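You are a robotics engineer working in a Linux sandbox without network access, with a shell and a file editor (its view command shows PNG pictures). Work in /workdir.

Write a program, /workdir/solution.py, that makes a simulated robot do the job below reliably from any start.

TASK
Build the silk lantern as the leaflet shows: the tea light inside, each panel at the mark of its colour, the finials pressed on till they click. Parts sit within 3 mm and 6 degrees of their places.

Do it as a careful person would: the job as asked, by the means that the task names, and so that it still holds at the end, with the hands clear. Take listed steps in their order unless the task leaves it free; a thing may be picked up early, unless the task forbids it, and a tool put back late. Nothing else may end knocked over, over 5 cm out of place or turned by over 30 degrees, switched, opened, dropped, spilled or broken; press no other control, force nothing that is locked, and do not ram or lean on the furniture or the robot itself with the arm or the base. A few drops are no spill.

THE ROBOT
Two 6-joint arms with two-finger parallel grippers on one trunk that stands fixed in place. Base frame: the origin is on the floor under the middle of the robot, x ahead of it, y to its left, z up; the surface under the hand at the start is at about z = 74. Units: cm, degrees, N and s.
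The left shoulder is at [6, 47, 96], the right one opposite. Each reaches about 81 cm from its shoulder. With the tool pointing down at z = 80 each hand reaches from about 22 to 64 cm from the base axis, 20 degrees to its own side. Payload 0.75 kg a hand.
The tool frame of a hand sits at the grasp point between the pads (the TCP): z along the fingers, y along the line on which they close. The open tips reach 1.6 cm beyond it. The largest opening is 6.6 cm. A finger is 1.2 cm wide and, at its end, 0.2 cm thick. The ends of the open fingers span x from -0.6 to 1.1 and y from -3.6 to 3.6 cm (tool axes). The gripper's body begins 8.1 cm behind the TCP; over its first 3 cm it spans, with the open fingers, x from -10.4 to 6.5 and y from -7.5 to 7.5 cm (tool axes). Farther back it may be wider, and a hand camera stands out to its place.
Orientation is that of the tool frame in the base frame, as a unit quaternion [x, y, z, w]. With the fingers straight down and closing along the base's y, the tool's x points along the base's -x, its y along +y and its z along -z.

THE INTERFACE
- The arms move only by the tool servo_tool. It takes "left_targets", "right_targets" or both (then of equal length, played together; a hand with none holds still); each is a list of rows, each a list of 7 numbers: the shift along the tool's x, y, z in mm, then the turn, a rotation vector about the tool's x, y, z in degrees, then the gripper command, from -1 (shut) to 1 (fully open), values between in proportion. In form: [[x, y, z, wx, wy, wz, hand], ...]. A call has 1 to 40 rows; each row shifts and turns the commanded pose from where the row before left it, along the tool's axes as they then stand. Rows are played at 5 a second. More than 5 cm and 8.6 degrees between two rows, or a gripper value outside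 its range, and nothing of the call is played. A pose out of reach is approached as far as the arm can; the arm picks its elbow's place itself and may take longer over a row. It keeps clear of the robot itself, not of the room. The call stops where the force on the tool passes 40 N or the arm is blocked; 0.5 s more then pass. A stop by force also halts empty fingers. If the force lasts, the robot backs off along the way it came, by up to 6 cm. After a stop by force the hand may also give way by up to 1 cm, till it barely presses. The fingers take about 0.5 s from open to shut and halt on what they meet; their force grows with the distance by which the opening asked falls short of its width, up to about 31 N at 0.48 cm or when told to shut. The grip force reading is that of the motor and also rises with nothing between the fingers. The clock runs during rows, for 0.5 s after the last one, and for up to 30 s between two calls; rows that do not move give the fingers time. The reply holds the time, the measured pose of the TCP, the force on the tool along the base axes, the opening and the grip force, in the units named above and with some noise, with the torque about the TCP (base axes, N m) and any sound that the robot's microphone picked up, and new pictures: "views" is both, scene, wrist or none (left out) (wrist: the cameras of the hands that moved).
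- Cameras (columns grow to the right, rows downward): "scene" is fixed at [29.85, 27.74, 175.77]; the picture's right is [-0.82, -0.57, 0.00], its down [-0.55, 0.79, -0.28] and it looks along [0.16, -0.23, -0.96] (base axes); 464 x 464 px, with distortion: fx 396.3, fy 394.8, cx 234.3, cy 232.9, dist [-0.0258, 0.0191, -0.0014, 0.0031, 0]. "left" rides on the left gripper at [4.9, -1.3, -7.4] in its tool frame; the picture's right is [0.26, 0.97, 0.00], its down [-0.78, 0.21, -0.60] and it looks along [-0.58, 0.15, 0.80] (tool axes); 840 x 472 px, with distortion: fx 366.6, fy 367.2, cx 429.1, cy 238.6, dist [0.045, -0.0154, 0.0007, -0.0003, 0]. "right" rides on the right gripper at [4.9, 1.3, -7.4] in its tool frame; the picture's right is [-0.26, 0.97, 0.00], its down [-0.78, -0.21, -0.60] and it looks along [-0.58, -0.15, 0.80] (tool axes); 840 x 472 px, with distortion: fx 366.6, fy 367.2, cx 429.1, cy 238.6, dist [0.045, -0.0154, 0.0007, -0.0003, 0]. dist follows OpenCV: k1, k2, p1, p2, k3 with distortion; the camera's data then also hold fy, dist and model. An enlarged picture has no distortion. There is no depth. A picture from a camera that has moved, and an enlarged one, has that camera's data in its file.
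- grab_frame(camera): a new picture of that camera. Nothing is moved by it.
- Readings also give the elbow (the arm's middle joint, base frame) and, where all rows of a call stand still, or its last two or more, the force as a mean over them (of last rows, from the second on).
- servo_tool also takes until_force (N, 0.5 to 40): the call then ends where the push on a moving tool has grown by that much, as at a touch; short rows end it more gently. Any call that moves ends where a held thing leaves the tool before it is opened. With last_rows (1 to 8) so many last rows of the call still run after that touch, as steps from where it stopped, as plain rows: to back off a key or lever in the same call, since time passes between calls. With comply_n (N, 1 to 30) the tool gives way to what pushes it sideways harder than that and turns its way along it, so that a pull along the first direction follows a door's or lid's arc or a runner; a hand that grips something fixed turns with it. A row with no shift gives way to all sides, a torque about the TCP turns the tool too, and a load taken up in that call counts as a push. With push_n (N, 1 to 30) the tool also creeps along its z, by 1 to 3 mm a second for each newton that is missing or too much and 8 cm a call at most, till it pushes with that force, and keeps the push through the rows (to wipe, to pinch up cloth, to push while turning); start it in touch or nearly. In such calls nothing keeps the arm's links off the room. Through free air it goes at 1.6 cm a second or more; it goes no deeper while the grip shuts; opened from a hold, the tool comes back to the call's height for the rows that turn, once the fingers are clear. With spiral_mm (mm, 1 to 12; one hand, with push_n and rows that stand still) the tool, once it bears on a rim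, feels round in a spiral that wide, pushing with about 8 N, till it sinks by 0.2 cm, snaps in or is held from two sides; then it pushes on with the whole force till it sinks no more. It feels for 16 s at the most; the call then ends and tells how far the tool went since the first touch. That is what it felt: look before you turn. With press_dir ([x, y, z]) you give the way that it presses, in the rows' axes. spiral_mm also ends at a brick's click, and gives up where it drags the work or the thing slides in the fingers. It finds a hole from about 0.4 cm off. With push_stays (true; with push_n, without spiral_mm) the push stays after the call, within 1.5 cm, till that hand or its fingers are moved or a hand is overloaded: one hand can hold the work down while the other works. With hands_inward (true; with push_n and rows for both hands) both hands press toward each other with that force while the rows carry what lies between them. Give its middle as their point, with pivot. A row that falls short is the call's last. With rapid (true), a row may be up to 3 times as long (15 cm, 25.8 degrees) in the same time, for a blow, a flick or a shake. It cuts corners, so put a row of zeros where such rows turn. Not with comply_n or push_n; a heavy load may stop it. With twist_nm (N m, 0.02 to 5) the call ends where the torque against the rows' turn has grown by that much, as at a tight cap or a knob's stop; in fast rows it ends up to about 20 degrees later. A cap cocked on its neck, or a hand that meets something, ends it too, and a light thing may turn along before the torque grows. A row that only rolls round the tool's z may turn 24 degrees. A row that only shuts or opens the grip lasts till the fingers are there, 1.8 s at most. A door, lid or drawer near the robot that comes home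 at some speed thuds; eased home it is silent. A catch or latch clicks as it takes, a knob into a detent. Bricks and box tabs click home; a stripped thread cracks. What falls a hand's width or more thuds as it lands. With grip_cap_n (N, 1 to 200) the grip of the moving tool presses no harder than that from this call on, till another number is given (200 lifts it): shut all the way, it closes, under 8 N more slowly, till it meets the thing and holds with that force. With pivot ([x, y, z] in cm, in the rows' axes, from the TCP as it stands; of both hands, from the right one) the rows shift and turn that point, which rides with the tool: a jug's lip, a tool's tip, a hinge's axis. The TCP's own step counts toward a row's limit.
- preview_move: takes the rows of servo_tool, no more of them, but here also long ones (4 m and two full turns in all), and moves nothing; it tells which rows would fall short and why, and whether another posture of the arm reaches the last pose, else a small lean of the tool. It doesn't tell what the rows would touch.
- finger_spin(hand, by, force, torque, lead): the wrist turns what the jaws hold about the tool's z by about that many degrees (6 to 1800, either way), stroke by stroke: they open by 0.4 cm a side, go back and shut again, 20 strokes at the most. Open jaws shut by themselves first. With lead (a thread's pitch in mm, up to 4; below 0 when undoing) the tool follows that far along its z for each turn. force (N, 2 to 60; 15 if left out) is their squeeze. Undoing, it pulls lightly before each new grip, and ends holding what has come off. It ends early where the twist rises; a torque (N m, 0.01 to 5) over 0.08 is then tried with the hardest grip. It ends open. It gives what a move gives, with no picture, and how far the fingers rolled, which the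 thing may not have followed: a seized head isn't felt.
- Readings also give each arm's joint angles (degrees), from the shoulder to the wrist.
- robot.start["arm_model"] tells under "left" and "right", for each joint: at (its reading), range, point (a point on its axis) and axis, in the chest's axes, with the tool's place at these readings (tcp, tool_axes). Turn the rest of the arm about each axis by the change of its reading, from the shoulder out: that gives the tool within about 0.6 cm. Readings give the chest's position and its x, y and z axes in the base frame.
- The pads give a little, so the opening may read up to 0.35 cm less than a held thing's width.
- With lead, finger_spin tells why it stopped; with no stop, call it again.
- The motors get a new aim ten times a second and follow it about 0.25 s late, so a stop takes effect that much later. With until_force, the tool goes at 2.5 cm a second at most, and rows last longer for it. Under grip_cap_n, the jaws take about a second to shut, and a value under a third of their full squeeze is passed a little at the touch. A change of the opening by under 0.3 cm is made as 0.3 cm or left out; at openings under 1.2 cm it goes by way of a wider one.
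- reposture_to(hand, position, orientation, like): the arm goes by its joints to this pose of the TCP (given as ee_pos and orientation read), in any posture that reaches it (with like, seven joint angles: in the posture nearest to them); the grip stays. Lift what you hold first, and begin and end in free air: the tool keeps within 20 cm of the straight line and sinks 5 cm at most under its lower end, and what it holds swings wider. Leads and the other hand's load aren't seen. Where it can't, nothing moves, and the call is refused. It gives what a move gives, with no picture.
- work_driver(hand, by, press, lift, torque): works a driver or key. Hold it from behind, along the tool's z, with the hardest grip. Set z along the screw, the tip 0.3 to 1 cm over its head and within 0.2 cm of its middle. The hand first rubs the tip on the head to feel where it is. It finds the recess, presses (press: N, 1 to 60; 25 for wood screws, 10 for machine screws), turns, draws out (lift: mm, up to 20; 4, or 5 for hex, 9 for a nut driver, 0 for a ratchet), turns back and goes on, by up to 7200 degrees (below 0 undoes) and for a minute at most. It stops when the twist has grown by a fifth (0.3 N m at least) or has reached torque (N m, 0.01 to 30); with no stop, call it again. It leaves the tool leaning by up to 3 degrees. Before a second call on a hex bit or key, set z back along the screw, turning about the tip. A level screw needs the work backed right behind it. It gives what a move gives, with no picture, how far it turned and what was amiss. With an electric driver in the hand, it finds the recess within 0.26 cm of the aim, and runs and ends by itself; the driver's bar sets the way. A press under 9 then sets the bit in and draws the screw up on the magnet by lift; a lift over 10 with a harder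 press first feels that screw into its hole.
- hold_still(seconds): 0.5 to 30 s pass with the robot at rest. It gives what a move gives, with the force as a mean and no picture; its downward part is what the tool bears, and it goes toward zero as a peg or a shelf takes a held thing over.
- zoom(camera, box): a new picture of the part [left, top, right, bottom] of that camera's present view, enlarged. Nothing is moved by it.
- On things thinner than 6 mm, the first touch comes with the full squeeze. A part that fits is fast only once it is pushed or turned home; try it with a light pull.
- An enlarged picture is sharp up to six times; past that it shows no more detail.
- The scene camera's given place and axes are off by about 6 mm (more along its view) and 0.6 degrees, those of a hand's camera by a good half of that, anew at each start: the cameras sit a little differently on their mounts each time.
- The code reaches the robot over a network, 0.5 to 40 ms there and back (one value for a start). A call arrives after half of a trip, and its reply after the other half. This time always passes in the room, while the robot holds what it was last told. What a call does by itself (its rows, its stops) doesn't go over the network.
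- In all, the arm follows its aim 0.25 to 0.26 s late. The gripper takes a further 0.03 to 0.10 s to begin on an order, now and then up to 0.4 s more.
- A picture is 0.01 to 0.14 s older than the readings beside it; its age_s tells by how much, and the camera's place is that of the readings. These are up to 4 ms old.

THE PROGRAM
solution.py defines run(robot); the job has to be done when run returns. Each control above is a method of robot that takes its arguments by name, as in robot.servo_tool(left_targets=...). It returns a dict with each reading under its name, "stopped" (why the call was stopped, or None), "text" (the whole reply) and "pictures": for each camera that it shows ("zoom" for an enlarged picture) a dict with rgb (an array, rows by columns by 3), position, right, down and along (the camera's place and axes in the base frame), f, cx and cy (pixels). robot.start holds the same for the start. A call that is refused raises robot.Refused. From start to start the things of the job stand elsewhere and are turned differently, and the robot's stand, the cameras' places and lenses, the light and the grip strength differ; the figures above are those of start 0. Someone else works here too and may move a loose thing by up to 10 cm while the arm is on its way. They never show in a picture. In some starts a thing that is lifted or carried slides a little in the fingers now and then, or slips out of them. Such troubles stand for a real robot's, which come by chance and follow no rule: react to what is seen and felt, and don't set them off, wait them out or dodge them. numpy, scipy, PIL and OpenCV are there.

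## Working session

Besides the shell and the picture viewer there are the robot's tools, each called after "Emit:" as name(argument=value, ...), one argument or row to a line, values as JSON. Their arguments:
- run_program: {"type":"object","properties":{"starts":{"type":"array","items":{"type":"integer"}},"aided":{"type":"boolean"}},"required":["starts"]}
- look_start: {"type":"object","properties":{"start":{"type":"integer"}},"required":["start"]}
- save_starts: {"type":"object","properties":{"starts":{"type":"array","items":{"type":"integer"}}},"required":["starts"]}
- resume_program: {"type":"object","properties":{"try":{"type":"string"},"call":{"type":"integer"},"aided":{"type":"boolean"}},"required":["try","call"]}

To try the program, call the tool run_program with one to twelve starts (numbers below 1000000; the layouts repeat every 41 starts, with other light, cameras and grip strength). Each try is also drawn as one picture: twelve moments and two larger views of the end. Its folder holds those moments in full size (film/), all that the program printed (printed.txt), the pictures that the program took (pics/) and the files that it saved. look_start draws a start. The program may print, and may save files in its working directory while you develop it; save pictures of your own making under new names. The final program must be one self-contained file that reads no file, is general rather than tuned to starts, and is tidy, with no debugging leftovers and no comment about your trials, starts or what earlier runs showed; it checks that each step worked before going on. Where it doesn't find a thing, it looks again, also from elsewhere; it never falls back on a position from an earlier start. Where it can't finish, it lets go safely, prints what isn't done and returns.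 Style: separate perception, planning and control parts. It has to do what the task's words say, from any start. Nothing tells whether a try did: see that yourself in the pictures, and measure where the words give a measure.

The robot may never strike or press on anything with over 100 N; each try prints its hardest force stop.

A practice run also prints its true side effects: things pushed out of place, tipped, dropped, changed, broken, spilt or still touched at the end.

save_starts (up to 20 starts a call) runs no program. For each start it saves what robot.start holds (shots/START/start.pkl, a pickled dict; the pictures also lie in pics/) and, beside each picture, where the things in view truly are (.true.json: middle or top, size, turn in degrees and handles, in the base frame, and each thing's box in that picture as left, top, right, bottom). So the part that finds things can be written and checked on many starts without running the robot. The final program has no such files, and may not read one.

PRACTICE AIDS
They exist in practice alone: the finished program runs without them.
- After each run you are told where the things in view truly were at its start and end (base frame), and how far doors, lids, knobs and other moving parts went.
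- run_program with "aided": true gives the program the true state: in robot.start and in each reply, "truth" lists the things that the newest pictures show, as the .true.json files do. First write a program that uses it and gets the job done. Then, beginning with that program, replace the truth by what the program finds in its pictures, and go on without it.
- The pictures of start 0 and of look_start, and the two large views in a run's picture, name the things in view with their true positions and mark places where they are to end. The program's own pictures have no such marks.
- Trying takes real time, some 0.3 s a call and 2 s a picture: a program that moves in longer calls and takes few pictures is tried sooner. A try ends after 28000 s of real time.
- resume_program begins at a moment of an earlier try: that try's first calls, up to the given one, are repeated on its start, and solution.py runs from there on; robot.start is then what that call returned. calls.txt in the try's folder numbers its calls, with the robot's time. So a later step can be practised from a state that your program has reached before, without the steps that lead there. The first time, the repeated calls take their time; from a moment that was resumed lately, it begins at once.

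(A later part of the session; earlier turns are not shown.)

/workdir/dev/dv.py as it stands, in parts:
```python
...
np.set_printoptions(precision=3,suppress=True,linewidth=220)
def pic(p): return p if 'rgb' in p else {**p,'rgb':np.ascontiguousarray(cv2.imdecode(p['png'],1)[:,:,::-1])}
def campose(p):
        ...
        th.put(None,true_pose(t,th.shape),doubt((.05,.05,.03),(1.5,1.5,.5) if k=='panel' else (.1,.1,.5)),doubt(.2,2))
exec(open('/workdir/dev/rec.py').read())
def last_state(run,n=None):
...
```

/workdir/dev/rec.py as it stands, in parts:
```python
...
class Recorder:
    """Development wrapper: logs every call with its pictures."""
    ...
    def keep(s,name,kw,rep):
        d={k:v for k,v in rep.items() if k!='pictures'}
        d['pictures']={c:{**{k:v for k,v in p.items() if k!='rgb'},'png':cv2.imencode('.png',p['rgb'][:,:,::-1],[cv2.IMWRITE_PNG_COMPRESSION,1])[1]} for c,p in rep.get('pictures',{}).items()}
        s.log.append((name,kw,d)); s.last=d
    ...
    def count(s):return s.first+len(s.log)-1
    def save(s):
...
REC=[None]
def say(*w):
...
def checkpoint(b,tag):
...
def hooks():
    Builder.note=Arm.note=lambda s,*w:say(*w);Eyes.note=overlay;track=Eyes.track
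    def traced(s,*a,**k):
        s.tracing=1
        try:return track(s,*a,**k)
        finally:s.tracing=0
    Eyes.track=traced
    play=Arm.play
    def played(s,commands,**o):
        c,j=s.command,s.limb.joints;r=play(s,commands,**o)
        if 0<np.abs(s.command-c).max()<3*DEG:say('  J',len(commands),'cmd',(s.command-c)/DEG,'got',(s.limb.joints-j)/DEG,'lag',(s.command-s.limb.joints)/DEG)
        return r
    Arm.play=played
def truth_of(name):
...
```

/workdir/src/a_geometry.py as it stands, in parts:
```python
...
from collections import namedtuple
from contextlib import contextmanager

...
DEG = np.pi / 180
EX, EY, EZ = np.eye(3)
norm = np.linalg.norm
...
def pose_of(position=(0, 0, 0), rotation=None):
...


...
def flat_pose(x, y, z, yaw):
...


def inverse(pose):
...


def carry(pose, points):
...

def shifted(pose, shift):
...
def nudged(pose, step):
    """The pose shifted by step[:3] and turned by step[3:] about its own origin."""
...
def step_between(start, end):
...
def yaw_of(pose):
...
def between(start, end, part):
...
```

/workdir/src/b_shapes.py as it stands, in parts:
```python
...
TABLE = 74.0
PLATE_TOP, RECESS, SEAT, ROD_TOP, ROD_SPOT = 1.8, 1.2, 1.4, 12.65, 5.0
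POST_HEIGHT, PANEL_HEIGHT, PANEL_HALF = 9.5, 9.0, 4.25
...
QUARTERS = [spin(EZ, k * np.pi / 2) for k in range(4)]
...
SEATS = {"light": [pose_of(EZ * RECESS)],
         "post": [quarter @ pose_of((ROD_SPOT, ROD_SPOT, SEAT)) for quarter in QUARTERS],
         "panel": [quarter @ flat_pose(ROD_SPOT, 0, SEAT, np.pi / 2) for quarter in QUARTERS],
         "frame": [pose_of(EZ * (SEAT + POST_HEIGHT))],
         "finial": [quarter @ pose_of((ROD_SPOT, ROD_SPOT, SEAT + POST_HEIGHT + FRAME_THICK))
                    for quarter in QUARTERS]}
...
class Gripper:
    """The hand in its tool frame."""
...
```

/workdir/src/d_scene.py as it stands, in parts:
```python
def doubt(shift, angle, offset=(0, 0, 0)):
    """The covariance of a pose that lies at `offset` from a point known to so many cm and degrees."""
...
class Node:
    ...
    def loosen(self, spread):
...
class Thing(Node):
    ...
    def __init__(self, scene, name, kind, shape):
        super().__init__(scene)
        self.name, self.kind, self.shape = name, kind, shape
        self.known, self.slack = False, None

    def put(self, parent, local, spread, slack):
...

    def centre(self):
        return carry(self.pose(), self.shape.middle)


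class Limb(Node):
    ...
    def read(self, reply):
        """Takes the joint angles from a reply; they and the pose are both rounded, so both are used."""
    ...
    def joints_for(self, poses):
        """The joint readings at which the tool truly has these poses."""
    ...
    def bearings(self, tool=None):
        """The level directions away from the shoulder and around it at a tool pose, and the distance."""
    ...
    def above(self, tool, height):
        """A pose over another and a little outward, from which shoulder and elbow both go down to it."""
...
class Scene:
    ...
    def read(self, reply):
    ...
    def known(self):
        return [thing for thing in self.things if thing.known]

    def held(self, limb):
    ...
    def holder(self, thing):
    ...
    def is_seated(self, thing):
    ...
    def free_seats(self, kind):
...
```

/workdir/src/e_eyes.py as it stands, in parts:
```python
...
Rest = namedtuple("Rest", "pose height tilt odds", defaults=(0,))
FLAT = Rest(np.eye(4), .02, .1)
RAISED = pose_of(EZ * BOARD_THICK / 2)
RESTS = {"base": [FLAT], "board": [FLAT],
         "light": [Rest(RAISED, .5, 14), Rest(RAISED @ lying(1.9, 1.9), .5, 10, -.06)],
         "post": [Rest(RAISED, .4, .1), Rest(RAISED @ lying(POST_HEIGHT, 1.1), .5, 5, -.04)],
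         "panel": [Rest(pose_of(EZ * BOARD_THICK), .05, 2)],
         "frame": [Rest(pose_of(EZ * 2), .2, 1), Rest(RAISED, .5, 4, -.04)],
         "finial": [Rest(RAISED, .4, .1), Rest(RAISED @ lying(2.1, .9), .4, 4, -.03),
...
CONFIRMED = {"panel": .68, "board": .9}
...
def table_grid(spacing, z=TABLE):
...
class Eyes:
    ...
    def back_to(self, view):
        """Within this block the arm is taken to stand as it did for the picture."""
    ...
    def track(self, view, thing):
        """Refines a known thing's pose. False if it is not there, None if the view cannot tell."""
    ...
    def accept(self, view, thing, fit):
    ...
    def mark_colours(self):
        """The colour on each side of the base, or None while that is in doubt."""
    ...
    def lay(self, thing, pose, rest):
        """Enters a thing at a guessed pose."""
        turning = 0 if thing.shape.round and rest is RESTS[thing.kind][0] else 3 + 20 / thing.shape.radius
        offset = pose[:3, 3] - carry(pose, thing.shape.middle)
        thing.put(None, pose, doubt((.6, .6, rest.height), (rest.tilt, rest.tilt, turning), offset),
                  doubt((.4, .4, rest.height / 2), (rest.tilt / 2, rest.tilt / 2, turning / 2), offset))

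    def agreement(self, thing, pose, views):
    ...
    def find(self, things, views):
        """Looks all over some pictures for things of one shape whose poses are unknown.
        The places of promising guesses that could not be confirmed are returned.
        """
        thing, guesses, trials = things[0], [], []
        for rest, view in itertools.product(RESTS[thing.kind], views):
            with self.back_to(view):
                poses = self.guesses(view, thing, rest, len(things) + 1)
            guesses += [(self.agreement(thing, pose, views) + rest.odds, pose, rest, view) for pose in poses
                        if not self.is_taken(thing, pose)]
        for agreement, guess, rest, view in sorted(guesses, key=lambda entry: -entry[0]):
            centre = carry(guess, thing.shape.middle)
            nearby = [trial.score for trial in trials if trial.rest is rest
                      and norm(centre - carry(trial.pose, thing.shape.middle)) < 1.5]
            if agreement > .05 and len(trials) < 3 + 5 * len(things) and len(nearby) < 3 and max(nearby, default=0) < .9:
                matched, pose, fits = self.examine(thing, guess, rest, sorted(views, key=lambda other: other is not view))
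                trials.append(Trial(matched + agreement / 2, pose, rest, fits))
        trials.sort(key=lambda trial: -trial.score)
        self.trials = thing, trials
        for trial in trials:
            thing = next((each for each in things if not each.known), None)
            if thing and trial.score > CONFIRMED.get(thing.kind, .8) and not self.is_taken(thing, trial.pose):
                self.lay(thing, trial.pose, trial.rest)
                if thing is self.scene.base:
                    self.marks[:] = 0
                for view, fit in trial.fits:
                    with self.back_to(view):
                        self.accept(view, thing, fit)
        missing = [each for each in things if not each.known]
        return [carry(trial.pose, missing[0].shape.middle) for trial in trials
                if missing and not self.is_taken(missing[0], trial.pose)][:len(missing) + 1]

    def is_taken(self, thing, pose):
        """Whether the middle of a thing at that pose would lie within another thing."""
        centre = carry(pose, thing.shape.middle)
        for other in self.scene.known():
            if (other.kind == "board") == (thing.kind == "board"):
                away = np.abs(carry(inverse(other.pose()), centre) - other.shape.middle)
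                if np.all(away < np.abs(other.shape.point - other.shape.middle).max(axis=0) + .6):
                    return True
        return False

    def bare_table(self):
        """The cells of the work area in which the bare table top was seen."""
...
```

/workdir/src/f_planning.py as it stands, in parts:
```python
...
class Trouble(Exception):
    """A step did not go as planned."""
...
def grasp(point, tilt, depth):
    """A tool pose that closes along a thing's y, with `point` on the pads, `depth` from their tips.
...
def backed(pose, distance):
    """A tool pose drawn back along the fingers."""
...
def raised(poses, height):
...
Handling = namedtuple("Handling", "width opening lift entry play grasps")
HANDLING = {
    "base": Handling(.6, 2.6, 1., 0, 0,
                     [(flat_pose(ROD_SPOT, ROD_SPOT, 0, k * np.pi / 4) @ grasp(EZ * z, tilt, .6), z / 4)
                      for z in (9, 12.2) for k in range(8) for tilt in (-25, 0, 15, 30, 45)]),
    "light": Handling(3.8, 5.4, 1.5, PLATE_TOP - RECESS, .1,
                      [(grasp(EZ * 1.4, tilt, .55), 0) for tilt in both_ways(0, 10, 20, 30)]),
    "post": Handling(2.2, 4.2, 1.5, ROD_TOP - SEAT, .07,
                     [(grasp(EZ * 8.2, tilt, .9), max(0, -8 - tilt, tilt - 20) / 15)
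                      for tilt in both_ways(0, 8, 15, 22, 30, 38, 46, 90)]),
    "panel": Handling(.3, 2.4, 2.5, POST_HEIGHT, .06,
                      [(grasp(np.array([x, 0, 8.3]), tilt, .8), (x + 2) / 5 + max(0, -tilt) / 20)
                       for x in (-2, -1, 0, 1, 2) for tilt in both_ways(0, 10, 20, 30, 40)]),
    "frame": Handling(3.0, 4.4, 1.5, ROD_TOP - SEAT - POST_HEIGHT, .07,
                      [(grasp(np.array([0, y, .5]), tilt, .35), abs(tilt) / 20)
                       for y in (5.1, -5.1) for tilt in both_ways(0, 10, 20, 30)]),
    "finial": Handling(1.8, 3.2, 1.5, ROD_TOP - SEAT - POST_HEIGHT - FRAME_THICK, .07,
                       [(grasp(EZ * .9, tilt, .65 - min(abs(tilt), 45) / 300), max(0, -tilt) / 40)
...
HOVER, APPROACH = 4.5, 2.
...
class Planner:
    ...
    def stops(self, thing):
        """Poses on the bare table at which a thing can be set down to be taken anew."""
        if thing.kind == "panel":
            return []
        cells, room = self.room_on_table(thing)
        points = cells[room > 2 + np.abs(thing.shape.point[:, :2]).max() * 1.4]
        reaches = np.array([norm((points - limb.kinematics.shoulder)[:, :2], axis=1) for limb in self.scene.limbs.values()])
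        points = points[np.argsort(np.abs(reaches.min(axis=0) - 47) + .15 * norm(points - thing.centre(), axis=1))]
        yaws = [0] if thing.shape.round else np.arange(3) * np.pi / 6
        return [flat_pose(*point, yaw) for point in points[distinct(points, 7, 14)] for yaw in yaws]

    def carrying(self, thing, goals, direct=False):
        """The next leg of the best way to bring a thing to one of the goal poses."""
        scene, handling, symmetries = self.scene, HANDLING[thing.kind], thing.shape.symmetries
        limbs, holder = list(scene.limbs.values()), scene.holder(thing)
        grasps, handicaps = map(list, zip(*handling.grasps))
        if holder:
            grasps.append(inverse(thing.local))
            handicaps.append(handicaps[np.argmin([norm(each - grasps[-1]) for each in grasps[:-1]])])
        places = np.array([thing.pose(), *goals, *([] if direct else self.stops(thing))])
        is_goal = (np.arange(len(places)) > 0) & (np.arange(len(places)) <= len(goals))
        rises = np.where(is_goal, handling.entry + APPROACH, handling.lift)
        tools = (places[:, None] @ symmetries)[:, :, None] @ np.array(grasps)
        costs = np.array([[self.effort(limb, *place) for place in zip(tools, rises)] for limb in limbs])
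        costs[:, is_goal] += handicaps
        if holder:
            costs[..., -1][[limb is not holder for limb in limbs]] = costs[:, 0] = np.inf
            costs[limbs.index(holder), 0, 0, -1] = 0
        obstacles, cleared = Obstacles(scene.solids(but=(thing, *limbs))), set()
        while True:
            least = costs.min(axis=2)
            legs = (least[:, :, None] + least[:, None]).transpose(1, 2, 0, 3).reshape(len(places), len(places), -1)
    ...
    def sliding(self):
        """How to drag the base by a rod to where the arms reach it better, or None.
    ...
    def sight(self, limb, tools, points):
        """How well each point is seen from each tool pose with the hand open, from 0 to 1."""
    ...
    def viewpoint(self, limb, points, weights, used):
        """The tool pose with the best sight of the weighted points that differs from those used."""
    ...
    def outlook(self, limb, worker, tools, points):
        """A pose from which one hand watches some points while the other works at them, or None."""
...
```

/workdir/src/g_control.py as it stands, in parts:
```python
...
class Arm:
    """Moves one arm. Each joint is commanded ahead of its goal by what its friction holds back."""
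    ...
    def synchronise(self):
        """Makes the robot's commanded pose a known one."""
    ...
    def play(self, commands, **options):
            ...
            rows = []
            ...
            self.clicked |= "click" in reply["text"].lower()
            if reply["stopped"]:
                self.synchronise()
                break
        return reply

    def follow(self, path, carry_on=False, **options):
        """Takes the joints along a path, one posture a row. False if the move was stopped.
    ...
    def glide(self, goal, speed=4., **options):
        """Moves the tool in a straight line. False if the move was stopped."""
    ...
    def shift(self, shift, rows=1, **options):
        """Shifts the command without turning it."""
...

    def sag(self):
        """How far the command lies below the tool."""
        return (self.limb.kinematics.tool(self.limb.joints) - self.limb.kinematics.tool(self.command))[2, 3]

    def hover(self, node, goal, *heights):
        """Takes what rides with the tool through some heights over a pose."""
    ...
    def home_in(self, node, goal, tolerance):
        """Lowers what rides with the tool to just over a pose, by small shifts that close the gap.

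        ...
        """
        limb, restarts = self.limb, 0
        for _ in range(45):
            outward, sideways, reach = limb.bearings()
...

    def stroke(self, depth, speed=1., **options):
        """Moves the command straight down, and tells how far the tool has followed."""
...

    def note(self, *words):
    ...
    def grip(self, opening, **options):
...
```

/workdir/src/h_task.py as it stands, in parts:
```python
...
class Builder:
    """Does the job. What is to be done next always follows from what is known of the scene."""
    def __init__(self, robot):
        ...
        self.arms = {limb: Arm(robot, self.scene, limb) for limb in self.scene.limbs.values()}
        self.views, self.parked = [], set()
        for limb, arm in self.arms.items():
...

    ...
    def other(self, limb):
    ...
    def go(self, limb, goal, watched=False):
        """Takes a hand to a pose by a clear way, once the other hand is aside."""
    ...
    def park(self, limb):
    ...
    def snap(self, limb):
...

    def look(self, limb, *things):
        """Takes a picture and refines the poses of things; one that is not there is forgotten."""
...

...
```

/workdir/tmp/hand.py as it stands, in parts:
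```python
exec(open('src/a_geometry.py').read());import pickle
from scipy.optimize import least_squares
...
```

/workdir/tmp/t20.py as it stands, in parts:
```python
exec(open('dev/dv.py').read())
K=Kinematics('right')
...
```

```bash
cd /workdir && grep -h RESULT runs/022_start*/notes.txt | cut -d' ' -f3-; grep -v "  J" runs/022_start0/notes.txt | cut -d' ' -f3- | head -70
```

```text
RESULT left 0 95 calls 7 [-0.2 -0.2  2.1] [-0.1 -0.1 -0.1] [0.  0.  0.1]
RESULT left 30 95 calls 9 [-0.1  0.1  1.6] [-0.4  0.7 -0.3] [ 0.5  0.  -0.1]
RESULT left 0 91 calls 32 [-0.3  0.6 -0.1] [-0.3  0.7  0.1] [-0.1 -0.1 -0.2]
RESULT left 15 91 calls 15 [ 0.3 -0.2  1.6] [-0.3 -0.6 -1. ] [0.3 0.1 0.4]
RESULT left 0 91 calls 18 [-0.4  0.1  0.7] [-0.2  0.2  0.8] [-0.2 -0.2 -0.1]
RESULT left 15 91 calls 18 [ 0.1 -0.2  2. ] [-0.3 -0.2 -0.1] [-0.2 -0.  -0. ]
RESULT left 0 91 calls 9 [ 0.  -0.1  1.7] [ 0.4 -0.4 -0.3] [-0.  -0.1  0.3]
RESULT left 30 95 calls 36 [0.1 0.8 0.6] [ 0.7  0.4 -1. ] [0.3 0.2 0. ]
RESULT right 0 95 calls 22 [-0.3  0.   1.3] [-0.2  0.7  0. ] [ 0.3 -0.3  0.2]
RESULT right 0 91 calls 33 [0.1 0.3 1. ] [-0.4 -0.8 -2.7] [ 0.2 -0.3 -0.1]
RESULT right 15 91 calls 17 [ 0.1 -0.2  1.1] [ 0.1 -0.2 -0.2] [-0.1  0.2 -0. ]
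RESULT right 30 91 calls 7 [-0.  -0.3  2.2] [ 0.1  0.2 -0.9] [-0.3  0.2  0.4]
RESULT right 0 91 calls 31 [ 0.5 -0.   1.9] [-0.3 -1.  -2.9] [-0.   0.2  0.1]
RESULT right 15 91 calls 7 [0.3 0.1 2. ] [ 0.3 -0.2 -1.3] [-0.2  0.2  0. ]
RESULT right 15 95 calls 39 [-0.7 -0.3 -0.7] [-0.7 -0.5 -1. ] [ 0.1 -0.2  0. ]
RESULT right 0 95 calls 23 [-0.4 -0.3  1.3] [-0.3  0.3  0.5] [-0.2  0.2  0.3]
RESULT left 30 91 calls 6 [0.  0.2 0.8] [ 0.5 -0.3 -1. ] [ 0.3  0.2 -0.2]
RESULT left 15 91 calls 24 [0.5 0.4 1.1] [ 0.7 -0.2  0.5] [-0.2  0.1 -0.1]
RESULT left 30 95 calls 44 [ 0.3 -0.4  1.4] [ 1.2 -0.  -0.8] [-0.1 -0.2 -0.2]
RESULT left 0 95 calls 24 [-0.2 -0.2  0.7] [-0.2  0.2 -1.5] [-0.3 -0.1 -0.1]
RESULT left 15 95 calls 14 [-0.1 -0.3  1.9] [-0.2 -0.  -0.5] [-0.6 -0.5 -0.6]
RESULT left 0 91 calls 19 [-0.3 -0.2  2.2] [-0.2 -0.6 -0.3] [0.1 0.1 0.1]
RESULT left 15 91 calls 23 [-0.6  0.   2.2] [-0.9  0.8 -1.5] [ 0.1  0.1 -0.2]
RESULT left 30 91 calls 16 [-0.  -0.   0.7] [ 0.2 -0.  -0.1] [-0.   0.  -0.3]
RESULT right 30 91 calls 12 [ 0.2 -0.1  2.1] [-0.2 -0.6 -1.8] [-0.1  0.2  0. ]
RESULT right 0 91 calls 28 [ 0.5 -0.3  2. ] [0.8 0.3 1.2] [ 0.1 -0.2  0.1]
RESULT right 15 95 calls 15 [0.1 0.2 1.3] [ 0.2  0.  -0.6] [-0.1  0.  -0.3]
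RESULT right 0 95 calls 15 [0.1 0.1 1.7] [0.3 0.4 0.8] [-0.3  0.3  0.3]
RESULT right 0 91 calls 30 [ 0.1 -0.2  1.9] [ 0.1  0.1 -0.8] [0.1 0.  0. ]
RESULT right 0 95 calls 48 [ 0.6 -0.3  1.3] [-0.4 -0.4 -1.2] [0.1 0.2 0.2]
RESULT right 0 91 calls 15 [-0.2 -0.2  1.5] [-0.  -0.  -0.9] [0.1 0.1 0.2]
RESULT right 30 91 calls 24 [-0.2 -0.4  1.9] [-0.1 -0.5  1.1] [-0.2 -0.1  0.1]
home [ 1.6  0.5  9.9 -0.5 -0.4 -0.2]
home [ 1.1 -0.1  8.3 -0.4 -0.3 -0.2]
home [ 0.4 -0.3  8.1 -0.3 -0.2 -0.2]
home [-1.  -0.2  8.2 -0.  -0.  -0.2]
home [ 0.   0.3  3.7 -0.1 -0.1 -0.1]
home [-0.1  0.3  2.1 -0.  -0.  -0.1]
RESULT left 0 95 calls 7 [-0.2 -0.2  2.1] [-0.1 -0.1 -0.1] [0.  0.  0.1]
home [-1.  -1.  11.1 -0.4  0.1  0.2]
home [-0.1 -0.7  7.9 -0.5  0.1  0.1]
home [-0.5  0.6  5.9 -0.4  0.1  0.1]
home [-0.6  0.9  5.1 -0.4  0.1  0.2]
home [-0.4  0.6  3.8 -0.4  0.   0.1]
home [-0.2  0.6  3.4 -0.4  0.   0.1]
home [ 0.2  0.   2.9 -0.5 -0.   0.2]
home [ 0.1  0.   1.6 -0.4  0.   0.1]
RESULT left 30 95 calls 9 [-0.1  0.1  1.6] [-0.4  0.7 -0.3] [ 0.5  0.  -0.1]
home [-3.2 -0.8 13.2  0.3  0.2  0.2]
home [-1.  -0.6 10.3  0.3  0.1  0.2]
home [-1.6 -0.3  8.7  0.4  0.2  0.3]
home [1.2 0.1 5.6 0.3 0.1 0.2]
home [-1.6 -0.5 13.8  0.2  0.1 -0.2]
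home [-1.1 -0.4 12.   0.2  0.1 -0.4]
home [-1.6 -0.1 11.5  0.3  0.2 -0.5]
home [ 0.2 -0.2  7.3  0.2  0.1 -0.5]
home [ 1.4  0.1  4.7  0.2  0.1 -0.5]
home [ 1.  -0.4  5.  -0.9 -0.6  0.2]
home [ 0.9 -0.5  3.  -1.  -0.7  0.2]
home [-0.5  1.2  9.7 -0.2 -0.2  0. ]
home [-1.   1.2  8.9 -0.2 -0.1  0. ]
home [ 0.6  0.9  4.3 -0.3 -0.2 -0. ]
home [ 0.4  0.5  3.4 -0.2 -0.2 -0.1]
home [ 0.1 -0.1  3.5 -0.2 -0.1 -0. ]
home [-1.4 -0.4  3.5  0.1  0.  -0.1]
home [-1.8 -0.4  3.3  0.2  0.1 -0.1]
home [ 1.1 -0.2 -1.3 -0.2 -0.2 -0.1]
home [-3.4  0.  14.4  0.1  0.1  0.2]
home [-2.4  0.6 11.   0.2  0.1  0.2]
home [-1.3  0.4  8.2  0.1  0.1  0.2]
home [-0.1  0.6  6.7  0.2  0.1  0.2]
home [-0.3  0.1  5.4  0.2  0.2  0.2]
home [-0.5  0.2  3.3  0.3  0.3  0.2]
home [-0.7  0.2  2.6  0.3  0.3  0.2]
home [ 0.7 -0.1 -0.1  0.1  0.2  0.2]
RESULT left 0 91 calls 32 [-0.3  0.6 -0.1] [-0.3  0.7  0.1] [-0.1 -0.1 -0.2]
home [-2.5 -0.9 14.1  0.3  0.  -0.3]
home [-1.  -0.8 11.2  0.2  0.  -0.4]
home [-0.1 -0.4  8.5  0.2  0.  -0.3]
home [-0.4  0.   7.5  0.3  0.2 -0.2]
home [ 0.3  0.2  5.1  0.3  0.2 -0.2]
home [-0.1 -0.1  3.6  0.4  0.3 -0.1]
home [-0.5 -0.   3.2  0.5  0.4 -0.1]
home [ 0.9 -0.1  1.5  0.4  0.3 -0.1]
home [-1.4  0.6 10.  -0.2  0.  -0.1]
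home [ 0.5  0.3  5.4 -0.4 -0.1 -0.2]
home [-0.  -0.1  5.1 -0.3 -0.1 -0.3]
home [ 0.5 -0.8  2.  -0.5 -0.2 -0.4]
home [-0.4 -0.1  1.6 -0.4 -0.2 -0.4]
RESULT left 15 91 calls 15 [ 0.3 -0.2  1.6] [-0.3 -0.6 -1. ] [0.3 0.1 0.4]
home [-4.   0.6 17.4  0.4  0.1  0. ]
home [-2.5  1.2 13.9  0.4  0.1  0.1]
home [-0.4  1.  12.1  0.4  0.1  0.1]
home [0.3 1.1 9.  0.4 0.1 0.1]
home [ 0.5 -0.1  7.7  0.4  0.2  0.1]
home [-0.3 -0.6  7.9  0.6  0.2  0.1]
home [-0.4 -0.8  3.8  0.6  0.2  0.1]
home [ 0.6 -0.8  1.7  0.5  0.1  0.1]
home [-1.7 -0.3 14.8  0.3  0.1  0.1]
home [ 0.1 -0.9 12.4  0.1  0.1  0.1]
home [-0.3 -0.5 12.5  0.2  0.2  0.1]
home [-1.1  0.9 11.2  0.3  0.3  0.1]
```

```bash
cd /workdir && ls runs/016_start0/pics | head -8; ls runs/016_start0/pics | wc -l; du -sh runs/*; df -h . | tail -1; ls runs/013_start0/pics | head -70 | tr '\n' ' '; cat runs/016_start0/pics/$(ls runs/016_start0/pics | grep json | head -1)
```

```text
065_left.json
065_left.png
069_left.json
069_left.png
071_left.json
071_left.png
078_left.json
078_left.png
108
8.3M	runs/004_start0
6.2M	runs/005_start0
51M	runs/006_start0
7.4M	runs/007_start1
102M	runs/009_start2
104M	runs/009_start20
6.8M	runs/010_start2
7.2M	runs/010_start20
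6.7M	runs/011_start20
18M	runs/012_start0
18M	runs/012_start24
18M	runs/012_start37
17M	runs/012_start6
112M	runs/013_start0
116M	runs/013_start24
126M	runs/013_start37
44M	runs/014_start0
84M	runs/015_start0
250M	runs/016_start0
8.2M	runs/017_start0
4.7M	runs/018_start0
4.8M	runs/019_start0
4.7M	runs/020_start0
4.8M	runs/021_start0
4.8M	runs/022_start0
5.1M	runs/022_start1
/dev/vda        252G  2.8G   79G   4% /
000_left.json 000_left.png 000_right.json 000_right.png 000_scene.json 000_scene.png 007_left.json 007_left.png 010_left.json 010_left.png 013_left.json 013_left.png 016_left.json 016_left.png 022_right.json 022_right.png 024_right.json 024_right.png 027_right.json 027_right.png 029_right.json 029_right.png 033_right.json 033_right.png 037_right.json 037_right.png 042_left.json 042_left.png 045_left.json 045_left.png 051_left.json 051_left.png 053_left.json 053_left.png 063_left.json 063_left.png {"position": [32.35, 6.9, 95.88], "right": [0.2614, -0.965, -0.0208], "down": [-0.7932, -0.227, 0.5649], "along": [-0.55, -0.1311, -0.8249], "f": 366.6, "cx": 429.1, "cy": 238.6, "fy": 367.2, "dist": [0.045, -0.0154, 0.0007, -0.0003, 0], "model": "radial", "age_s": 0.039}
```

```bash
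cd /workdir && python - <<'EOF'
def edit(p,*pairs):
    s=open(p).read()
    for a,b in pairs:
        assert s.count(a)==1,(p,a,s.count(a))
        s=s.replace(a,b)
    open(p,'w').write(s)
edit('src/b_shapes.py',("flat_pose(ROD_SPOT, 0, SEAT, np.pi / 2)","flat_pose(ROD_SPOT, 0, PLATE_TOP, np.pi / 2)"))
edit('src/d_scene.py',
("        return [thing for thing in self.things if thing.known]\n",
 "        return [thing for thing in self.things if thing.known and (thing.parent is not self.base or self.base.known)]\n"),
("        self.known, self.slack = False, None\n","        self.known, self.slack, self.last_seen = False, None, None\n"),
("    def centre(self):","    def forget(self):\n        self.known, self.last_seen = False, self.centre()\n\n    def centre(self):"))
edit('src/e_eyes.py',
("FLAT = Rest(np.eye(4), .02, .1)\n","FLAT, SEATED = Rest(np.eye(4), .02, .1), Rest(np.eye(4), .3, 1.5)\n"),
('''        turning = 0 if thing.shape.round and rest is RESTS[thing.kind][0] else 3 + 20 / thing.shape.radius
        offset = pose[:3, 3] - carry(pose, thing.shape.middle)
        thing.put(None, pose, doubt((.6, .6, rest.height), (rest.tilt, rest.tilt, turning), offset),
                  doubt((.4, .4, rest.height / 2), (rest.tilt / 2, rest.tilt / 2, turning / 2), offset))
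''','''        if rest is SEATED:
            return self.seat(thing, inverse(self.scene.base.pose()) @ pose)
        turning = 0 if thing.shape.round and rest is RESTS[thing.kind][0] else 3 + 20 / thing.shape.radius
        offset = pose[:3, 3] - carry(pose, thing.shape.middle)
        thing.put(None, pose, doubt((.6, .6, rest.height), (rest.tilt, rest.tilt, turning), offset),
                  doubt((.4, .4, rest.height / 2), (rest.tilt / 2, rest.tilt / 2, turning / 2), offset))

    def seat(self, thing, seat):
        """Enters a part as sitting on the base."""
        thing.put(self.scene.base, seat, doubt((.05, .05, .08), (.4, .4, 0 if thing.shape.round else 1.5)),
                  doubt((.1, .1, .4), (1.5, 1.5, 0 if thing.shape.round else 3)))
'''),
('''        for agreement, guess, rest, view in sorted(''','''        if thing.kind in SEATS and self.scene.base.known:
            poses = [self.scene.base.pose() @ seat for seat in self.scene.free_seats(thing.kind)]
            guesses += [(self.agreement(thing, pose, views), pose, SEATED, views[-1]) for pose in poses]
        for agreement, guess, rest, view in sorted('''),
('''            if thing and trial.score > CONFIRMED.get(thing.kind, .8) and not self.is_taken(thing, trial.pose):
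                self.lay(thing, trial.pose, trial.rest)
                if thing is self.scene.base:
                    self.marks[:] = 0
                for view, fit in trial.fits:
                    with self.back_to(view):
                        self.accept(view, thing, fit)
''','''            if thing and trial.score > CONFIRMED.get(thing.kind, .8) and (
                    trial.rest is SEATED or not self.is_taken(thing, trial.pose)):
                self.adopt(thing, trial)
'''),
('''    def is_taken(self''','''    def adopt(self, thing, trial):
        """Enters a thing that was found. The base is turned so that its marks are where they were."""
        self.lay(thing, trial.pose, trial.rest)
        marks, self.marks = self.marks, np.zeros_like(self.marks)
        for view, fit in trial.fits:
            with self.back_to(view):
                self.accept(view, thing, fit)
        quarters = np.argmax([np.sum(np.roll(self.marks, -k, axis=0) * marks) for k in range(4)])
        thing.local = thing.local @ QUARTERS[quarters]
        self.marks = marks + np.roll(self.marks, -quarters, axis=0)

    def is_taken(self'''),
('''.max(axis=0) + .6):''','''.max(axis=0) + (.6, .6, 1.2)):'''))
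edit('src/f_planning.py',
('Handling(.3, 2.4, 2.5, POST_HEIGHT, .06,','Handling(.3, 2.4, 2.5, SEAT + POST_HEIGHT - PLATE_TOP, .04,'),
('PLATE_TOP - RECESS, .1,','PLATE_TOP - RECESS, .08,'),('ROD_TOP - SEAT, .07,','ROD_TOP - SEAT, .06,'),
('ROD_TOP - SEAT - POST_HEIGHT, .07,','ROD_TOP - SEAT - POST_HEIGHT, .06,'),('FRAME_THICK, .07,','FRAME_THICK, .06,'),
('''        if thing.kind == "panel":
            return []
''',''),
('''    def carrying(self, thing, goals, direct=False):''','''    def lift(self, thing):
        """How far a part has to be lifted to come free."""
        handling = HANDLING[thing.kind]
        return handling.entry + APPROACH if thing.parent is self.scene.base else handling.lift

    def carrying(self, thing, goals):'''),
("*([] if direct else self.stops(thing))])","*([] if thing.kind == \"panel\" else self.stops(thing))])"),
("        rises = np.where(is_goal, handling.entry + APPROACH, handling.lift)\n","        rises = np.where(is_goal, handling.entry + APPROACH, handling.lift)\n        rises[0] = self.lift(thing)\n"))
edit('src/g_control.py',
('''            if reply["stopped"]:
                self.synchronise()
                break
''','''            if reply["stopped"] or np.abs(self.command - self.limb.joints).max() > 6 * DEG:
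                self.synchronise()
                return {**reply, "stopped": reply["stopped"] or "fell short"}
'''),
('''    def sag(self):
        """How far the command lies below the tool."""
        return (self.limb.kinematics.tool(self.limb.joints) - self.limb.kinematics.tool(self.command))[2, 3]

''',''),
('''    def stroke(self, depth''','''    def reach(self, goal):
        """Lowers the tool from just over a pose onto it; there is no need to hit it exactly."""
        for _ in range(6):
            error = step_between(self.limb.tool.pose(), goal)[:3]
            self.note("reach", (error * 10).round(1))
            if error[2] > -.08:
                return
            outward = self.limb.bearings()[0]
            error -= outward * (max(error @ outward, 0) + .3 * min(error @ outward, 0))
            if not self.shift(error * (.8, .8, .8 if error[2] > -.3 else .55), 2):
                raise Trouble("the hand met something")

    def stroke(self, depth'''),
("for _ in range(45):","for _ in range(70):"))
s=open('src/h_task.py').read()
head=s[:s.index("    def look(self")]
head=head.replace("self.views, self.parked = [], set()","self.views, self.parked, self.sited = [], set(), None")
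body='''    def look(self, limbs, *things):
        """Refines the poses of things from new pictures; one that is not there is forgotten."""
        views = [self.snap(limb) for limb in limbs]
        verdicts = [[self.eyes.track(view, thing) for thing in things] for view in views]
        for thing, seen in zip(things, zip(*verdicts)):
            if False in seen and True not in seen:
                if self.scene.holder(thing):
                    thing.loosen(3 * thing.slack)
                    raise Trouble(f"the {thing.name} has moved in the fingers")
                thing.forget()
                self.views = views
                raise Trouble(f"the {thing.name} is not where it was")

    def free_limbs(self):
        return [limb for limb in self.arms if not self.scene.held(limb)]

    def look_at(self, limb, points, weights):
        """Takes a picture of the weighted points from a new side, and tells how well each was seen."""
        tool = self.planner.viewpoint(limb, points, weights, self.views)[0]
        self.arms[limb].grip(Gripper.OPEN)
        self.go(limb, tool)
        self.snap(limb)
        return self.planner.sight(limb, tool[None], points)[0]

    def search(self, things, rounds):
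        """Looks around until all of these things are found, or for so many rounds."""
        points = table_grid(2., TABLE + 3).reshape(-1, 3)
        prior = np.exp(-((points[:, 0] - 46) / 22) ** 4 - ((points[:, 1] + 2) / 44) ** 4)
        unseen, hunches = np.ones(len(points)), []
        for attempt in range(rounds):
            missing = [thing for thing in things if not thing.known]
            if not missing:
                break
            interest = prior * (1 - .9 * self.eyes.bare_table()[::4, ::4].ravel())
            for hunch in hunches:
                interest += 10 * np.exp(-(norm((points - hunch)[:, :2], axis=1) / 2.5) ** 2) / np.sqrt(unseen + .01)
            for place in [thing.last_seen for thing in missing if thing.last_seen is not None]:
                interest += 10 * np.exp(-(norm((points - place)[:, :2], axis=1) / (8 + 3 * attempt)) ** 2)
            limbs = sorted(self.free_limbs(), key=lambda limb: limb in self.parked)
            for limb in limbs:
                own = interest / (1 + np.exp(-(points[:, 1] * limb.kinematics.side + 6) / 4))
                if len(limbs) == 1 or own @ unseen > .3 * interest @ unseen:
                    for _ in range(4 if len(missing) > 8 else 2):
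                        unseen *= 1 - .65 * self.look_at(limb, points, own * unseen)
            hunches = []
            for shape in dict.fromkeys(thing.shape for thing in missing):
                hunches += self.eyes.find([thing for thing in missing if thing.shape is shape], self.views)
            self.note("search", attempt, [thing.name for thing in things if not thing.known], np.round(hunches))

    # ---- Taking and letting go ------------------------------------------------------------------

    def close_in(self, thing, leg):
        """Brings the open fingers around a thing, looking at it on the way, and shuts them."""
        limb, arm, handling = leg.limb, self.arms[leg.limb], HANDLING[thing.kind]
        hold = leg.variant @ leg.grasp
        planned = thing.pose() @ hold
        arm.grip(handling.opening)
        self.go(limb, backed(planned, HOVER))
        try:
            for rise in (2., .7):
                self.look([limb], thing)
                drift = step_between(planned, thing.pose() @ hold)
                self.note("drift", drift[:3].round(2), (drift[3:] / DEG).round(1))
                if norm(drift[:3]) > 1.2 or norm(drift[3:]) > 12 * DEG:
                    raise Trouble(f"the {thing.name} lies otherwise than it seemed")
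                if not arm.glide(limb.above(thing.pose() @ hold, rise), carry_on=rise < 1):
                    raise Trouble("the hand met something")
            arm.reach(thing.pose() @ hold)
            arm.grip(0)
            self.note("gap", limb.gap)
            if not -.5 < limb.gap - handling.width < .35:
                thing.loosen(thing.slack)
                raise Trouble(f"the fingers missed the {thing.name}")
        except Trouble:
            arm.grip(handling.opening)
            arm.glide(backed(planned, HOVER))
            raise

    def let_go(self, limb, opening):
        arm = self.arms[limb]
        arm.grip(opening)
        arm.glide(backed(limb.tool.pose(), HOVER), speed=6)
        self.views = []

    def take(self, thing, leg):
        """Lifts a part clear of where it lies. The fingers square it up as they shut."""
        limb, lift = leg.limb, self.planner.lift(thing)
        self.close_in(thing, leg)
        local = inverse(limb.tool.pose()) @ thing.pose() @ leg.variant
        pads = pose_of((Gripper.PAD_MIDDLE, 0, Gripper.TIP - .7))
        squared = inverse(leg.grasp)
        error = step_between(pads, local @ inverse(squared) @ pads)
        self.note("held", np.r_[error[:3] * 10, error[3:] / DEG].round(1))
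        local = nudged(pads, error * (1, 0, 1, 0, 1, 0)) @ inverse(pads) @ squared
        offset = (local - pads)[:3, 3]
        thing.put(limb.tool, local, doubt((.1, .03, .1), (1, 2, 1), offset), doubt((.3, .03, .4), (2, 8, 2), offset))
        self.views = []
        self.arms[limb].glide(raised(limb.tool.pose(), lift + .5), speed=3)
        self.check_hold(thing, limb)

    def check_hold(self, thing, limb):
        if limb.gap < max(HANDLING[thing.kind].width - .5, .1):
            thing.forget()
            self.views = []
            raise Trouble(f"the {thing.name} has slipped out of the fingers")

    def slide_base(self, leg, shifts):
        base, limb, arm = self.scene.base, leg.limb, self.arms[leg.limb]
        self.close_in(base, leg)
        tool = limb.tool.pose()
        tools = [shifted(tool, shift + EZ * .3) for shift in (shifts[0], *shifts, shifts[-1])]
        arm.follow(limb.joints_for(np.array([between(a, b, part) for a, b in zip(tools, tools[1:]) for part in (.5, 1)])))
        arm.glide(shifted(tool, shifts[-1]))
        offset = (leg.target - limb.tool.pose())[:3, 3] * (1, 1, 0)
        base.put(None, leg.target, doubt((.5, .5, .02), (.1, .1, 8), offset), base.slack)
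        self.let_go(limb, Gripper.OPEN)
        self.look([limb], base)
        self.note("slid", step_between(leg.target, base.pose()))

    def site_base(self):
        """Slides the base to where the arms reach all its sides, unless it stands there already."""
        base = self.scene.base
        if self.sited is None or norm(step_between(self.sited, base.pose()) * (1, 1, 1, 10, 10, 10)) > 2.5:
            for _ in range(3):
                plan = self.planner.sliding()
                if not plan:
                    break
                self.note("slide", plan[0].limb.name, plan[0].target[:2, 3], yaw_of(plan[0].target) / DEG, plan[0].cost)
                self.slide_base(*plan)
            self.sited = base.pose()

    def set_down(self, thing, leg):
        """Stands a held part on the table."""
        limb, arm = leg.limb, self.arms[leg.limb]
        self.go(limb, limb.above(leg.target @ inverse(thing.local), APPROACH + .5))
        self.check_hold(thing, limb)
        self.look([limb], thing)
        arm.hover(thing, leg.target, APPROACH, .8)
        arm.reach(raised(leg.target, .1) @ inverse(thing.local))
        self.note("down", arm.stroke((thing.pose() - leg.target)[2, 3] + .3))
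        pose = thing.pose()
        thing.put(None, flat_pose(*pose[:2, 3], TABLE, yaw_of(pose)), doubt((.2, .2, .1), (.2, .2, 3)),
                  doubt((.4, .4, .1), (.2, .2, 5)))
        self.let_go(limb, HANDLING[thing.kind].opening)

    # ---- Putting in -----------------------------------------------------------------------------

    def neighbours(self, thing, seat):
        """The posts between which a panel goes."""
        return [post for post in self.scene.posts if thing.kind == "panel" and self.scene.is_seated(post)
                and norm((post.local - seat)[:2, 3]) < 6]

    def mouth(self, thing, seat):
        """The pose at which a part first meets the lantern."""
        pose, posts = raised(self.scene.base.pose() @ seat, HANDLING[thing.kind].entry), self.neighbours(thing, seat)
        if len(posts) < 2:
            return pose
        grooves = [carry(inverse(pose) @ post.pose(), [carry(quarter, (.9, 0, POST_HEIGHT * (post.pose()[2, 2] > 0)))
                                                       for quarter in QUARTERS]) for post in posts]
        a, b = (points[norm(points, axis=1).argmin()] for points in grooves)
        return pose @ flat_pose(*(a + b)[:2] / 2, 0, np.arctan((a - b)[1] / (a - b)[0]))

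    def watch(self, thing, limbs, seat):
        """Measures a held part against its seat."""
        self.check_hold(thing, limbs[-1])
        self.look(limbs, self.scene.base, *self.neighbours(thing, seat), thing)

    def jostle(self, thing, seat):
        """After a touch, the lantern and the part in the fingers may lie a little otherwise."""
        self.scene.base.loosen(doubt((.08, .08, 0), (0, 0, .5)))
        for post in self.neighbours(thing, seat):
            post.loosen(doubt(0, (.15, .15, .7)))
        thing.loosen(.05 * thing.slack)

    def post_watch(self, thing, limb, seat):
        """Sets the free hand where its camera sees a part go in, if that is of use and can be done."""
        watcher, mouth = self.other(limb), self.mouth(thing, seat)
        tools = [raised(mouth, height) @ inverse(thing.local) for height in (0, 5, -HANDLING[thing.kind].entry)]
        rim = thing.shape.point[thing.shape.point[:, 2] < 2.5]
        stand = None if thing.kind == "light" else self.planner.outlook(
            watcher, limb, tools, carry(raised(mouth, 1.), rim[::len(rim) // 20]))
        if stand is None:
            self.park(watcher)
            return []
        self.note("watch", stand[:3, 3], stand[:3, 2])
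        if norm(stand - watcher.tool.pose()) > 1e-6:
            self.arms[watcher].grip(Gripper.OPEN)
            self.go(watcher, stand)
        return [watcher]

    def thread(self, thing, limbs, seat):
        """One attempt to start a held part on its rods, in its grooves or in its recess."""
        arm, handling = self.arms[limbs[-1]], HANDLING[thing.kind]
        arm.hover(thing, self.mouth(thing, seat), 1.3)
        self.watch(thing, limbs, seat)
        mouth = self.mouth(thing, seat)
        left = arm.home_in(thing, mouth, handling.play)
        arm.stroke(left + .15)
        arm.stroke(.3)
        error = step_between(mouth, thing.pose())
        self.note("thread", np.r_[error[:3] * 10, error[3:] / DEG].round(1), arm.limb.force)
        self.jostle(thing, seat)
        if error[2] > -.2:
            return False
        depth = min(.9, handling.entry - .1)
        arm.stroke(max(depth + error[2], .05))
        self.watch(thing, limbs, seat)
        error = step_between(self.mouth(thing, seat), thing.pose())
        self.note("entered", np.r_[error[:3] * 10, error[3:] / DEG].round(1), arm.limb.force)
        return error[2] < -.55 * depth and norm(error[:2]) < .3 and norm(error[3:5]) < 3 * DEG

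    def lower(self, thing, limbs, seat):
        """Lowers a started part onto its seat, and tells whether it has got there."""
        arm, goal = self.arms[limbs[-1]], self.scene.base.pose() @ seat
        for _ in range(3):
            height = (thing.pose() - goal)[2, 3]
            if height > 1.5:
                arm.stroke(height - .8, speed=2.5, until_force=25)
            pressed = (thing.pose() - goal)[2, 3] + .25
            pressed -= arm.stroke(min(pressed, 1.5))
            self.jostle(thing, seat)
            self.look(limbs, self.scene.base, thing)
            error = step_between(self.scene.base.pose() @ seat, thing.pose())
            self.note("lowered", np.r_[error[:3] * 10, error[3:] / DEG].round(1), arm.limb.force)
            if error[2] < (.4 if thing.kind == "finial" else .18):
                return True
        return False

    def press(self, thing, limb):
        """Pushes a finial down till it clicks, and eases off again."""
        arm, pushed = self.arms[limb], 0
        while pushed < 1.5 and not arm.clicked:
            pushed += .2 - arm.stroke(.2)
            self.note("press", thing.pose()[2, 3] - TABLE, pushed, limb.force, arm.clicked)
            if norm(limb.force) > 36:
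                break
        arm.stroke(-pushed)

    def put_in(self, thing, limb, seat):
        """Takes a held part to its seat and lets go of it there."""
        arm, handling = self.arms[limb], HANDLING[thing.kind]
        limbs = [*self.post_watch(thing, limb, seat), limb]
        for height in sorted({max(ROD_TOP + 1 - seat[2, 3] - handling.entry, APPROACH + .5), APPROACH + .5}, reverse=True):
            self.go(limb, limb.above(self.mouth(thing, seat) @ inverse(thing.local), height), watched=True)
            self.watch(thing, limbs[-1:] if thing.kind == "light" else limbs, seat)
        for _ in range(8):
            arm.clicked, seated = False, False
            try:
                seated = self.thread(thing, limbs, seat) and self.lower(thing, limbs, seat)
            finally:
                if not seated:
                    depth = (self.mouth(thing, seat) - thing.pose())[2, 3]
                    arm.glide(raised(limb.tool.pose(), depth + APPROACH + .5), speed=3)
            if seated:
                break
        else:
            raise Trouble(f"the {thing.name} does not go in")
        if thing.kind == "finial":
            self.press(thing, limb)
        self.jostle(thing, seat)
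        self.eyes.seat(thing, seat)
        self.let_go(limb, handling.opening)
        self.look(limbs, self.scene.base, thing)
        self.note("RESULT", thing.name, np.array(self.scene.offset(thing, seat)) / (.1, DEG), [(t["centre"], t["yaw"], t["tilt"]) for t in truth_of(thing.name) if norm(t["centre"][:2] - thing.centre()[:2]) < 3][:1])

    # ---- The leaflet ----------------------------------------------------------------------------

    def advance(self, things, seat):
        """Carries one of several like parts to a seat, or to a stop on the way there."""
        scene, plans = self.scene, []
        for thing in [thing for thing in things if thing.parent] or things:
            with suppress(Trouble):
                plans.append((self.planner.carrying(thing, [scene.base.pose() @ seat]), thing))
        if not plans:
            self.sited = None
            raise Trouble(f"no way to bring a {things[0].name} to its place")
        leg, thing = min(plans, key=lambda plan: plan[0].cost)
        self.note("PLAN", thing.name, thing.centre(), leg.limb.name, "tilt", np.arcsin(leg.grasp[0, 2]) / -DEG, leg.grasp[:3, 3], leg.goal, leg.cost)
        if not scene.holder(thing):
            self.take(thing, leg)
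            leg = self.planner.carrying(thing, [scene.base.pose() @ seat])
        if leg.goal is None:
            self.set_down(thing, leg)
        else:
            self.put_in(thing, leg.limb, inverse(scene.base.pose()) @ leg.target)

    def to_do(self):
        """The parts that are not in place, step by step as the leaflet names them."""
        scene = self.scene
        steps = [[scene.light], scene.posts, list(scene.panels.values()), [scene.frame], scene.finials]
        return [loose for step in steps if (loose := [thing for thing in step if not scene.is_seated(thing)])]

    def step(self, things):
        """Does the next bit of a step of the leaflet."""
        scene, kind = self.scene, things[0].kind
        holding = [thing for thing in things if scene.holder(thing)]
        self.search([scene.base] + ([] if holding else things), 4)
        things = [thing for thing in things if thing.known and not scene.is_seated(thing)]
        if not (scene.base.known and things):
            raise Trouble(f"the {kind if scene.base.known else 'base'} is not to be found")
        if not holding:
            self.site_base()
        if kind != "panel":
            return self.advance(things, max(scene.free_seats(kind), key=lambda seat: (scene.base.pose() @ seat)[:2, 3] @ (1, 1)))
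        panel, colours = min(things, key=lambda panel: (not panel.parent, panel.centre()[0])), self.eyes.mark_colours()
        if not colours:
            self.inspect()
            raise Trouble("the colours of the marks are in doubt")
        return self.advance([panel], SEATS[kind][colours.index(panel.name.split()[0])])

    def inspect(self):
        """Looks the lantern over from both sides."""
        scene = self.scene
        points = carry(scene.base.pose(), [seat[:3, 3] for kind in ("panel", "finial") for seat in SEATS[kind]])
        for limb in self.free_limbs():
            self.look_at(limb, points, np.ones(len(points)))
            for thing in (scene.base, *filter(scene.is_seated, scene.things)):
                self.eyes.track(self.views[-1], thing)

    def build(self):
        """Works till all is in place or too much has gone wrong."""
        scene, troubles = self.scene, 0
        with suppress(Trouble):
            self.search([scene.base, scene.frame, *scene.panels.values(), scene.light, *scene.posts, *scene.finials, *scene.boards], 4)
        for _ in range(70):
            self.note("CHECKPOINT")
            if not self.to_do() or troubles > 8:
                break
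            before = sum(map(len, self.to_do()))
            try:
                self.step(self.to_do()[0])
                if not self.to_do():
                    self.inspect()
            except Trouble as trouble:
                print(f"Trouble: {trouble}")
                self.note("TROUBLE", trouble)
                troubles += 1
            if sum(map(len, self.to_do())) < before:
                troubles = 0

    def finish(self):
        """Puts down what is still held, takes the hands away and tells what is not done."""
        for limb in self.arms:
            with suppress(Trouble):
                for thing in self.scene.held(limb):
                    self.set_down(thing, self.planner.carrying(thing, self.planner.stops(thing)))
            with suppress(Trouble):
                self.park(limb)
        left = [thing.name for step in self.to_do() for thing in step]
        print("Not in place: " + ", ".join(left) if left else "The lantern is built.")
'''
open('src/h_task.py','w').write(head+body)
edit('src/a_geometry.py',("from contextlib import contextmanager","from contextlib import contextmanager, suppress"))
edit('dev/rec.py',
("""'png':cv2.imencode('.png',p['rgb'][:,:,::-1],[cv2.IMWRITE_PNG_COMPRESSION,1])[1]} for c,p in rep.get('pictures',{}).items()}""",
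 """'file':os.path.abspath('raw_%04d_%s.png'%(s.first+len(s.log),c))} for c,p in rep.get('pictures',{}).items()}
        for c,p in rep.get('pictures',{}).items():cv2.imwrite(d['pictures'][c]['file'],p['rgb'][:,:,::-1],[cv2.IMWRITE_PNG_COMPRESSION,1])"""),
("    Builder.note=Arm.note=lambda s,*w:say(*w);","    Arm.note=lambda s,*w:say(*w);Builder.note=lambda s,*w:checkpoint(s,'') if w[0]=='CHECKPOINT' else say(*w);"),
("if 0<np.abs(s.command-c).max()<3*DEG:say","if 0:say"))
edit('dev/dv.py',("np.ascontiguousarray(cv2.imdecode(p['png'],1)[:,:,::-1])","np.ascontiguousarray((cv2.imread(p['file']) if 'file' in p else cv2.imdecode(p['png'],1))[:,:,::-1])"))
EOF
cat > dev/mk.sh <<'EOF'
#!/bin/bash
# builds a development solution.py
cd /workdir
cat src/*.py dev/rec.py > solution.py
cat >> solution.py <<EOT

def run(robot):
    r=REC[0]=Recorder(robot);hooks()
    try:
        b=Builder(r);b.build();b.finish()
    except Exception:traceback.print_exc(file=open('notes.txt','a'));print('EXC')
    finally:r.save()
EOT
python -c "import solution"
EOF
dev/mk.sh; python -m pyflakes solution.py 2>/dev/null | head
```

```text
(no output)
```

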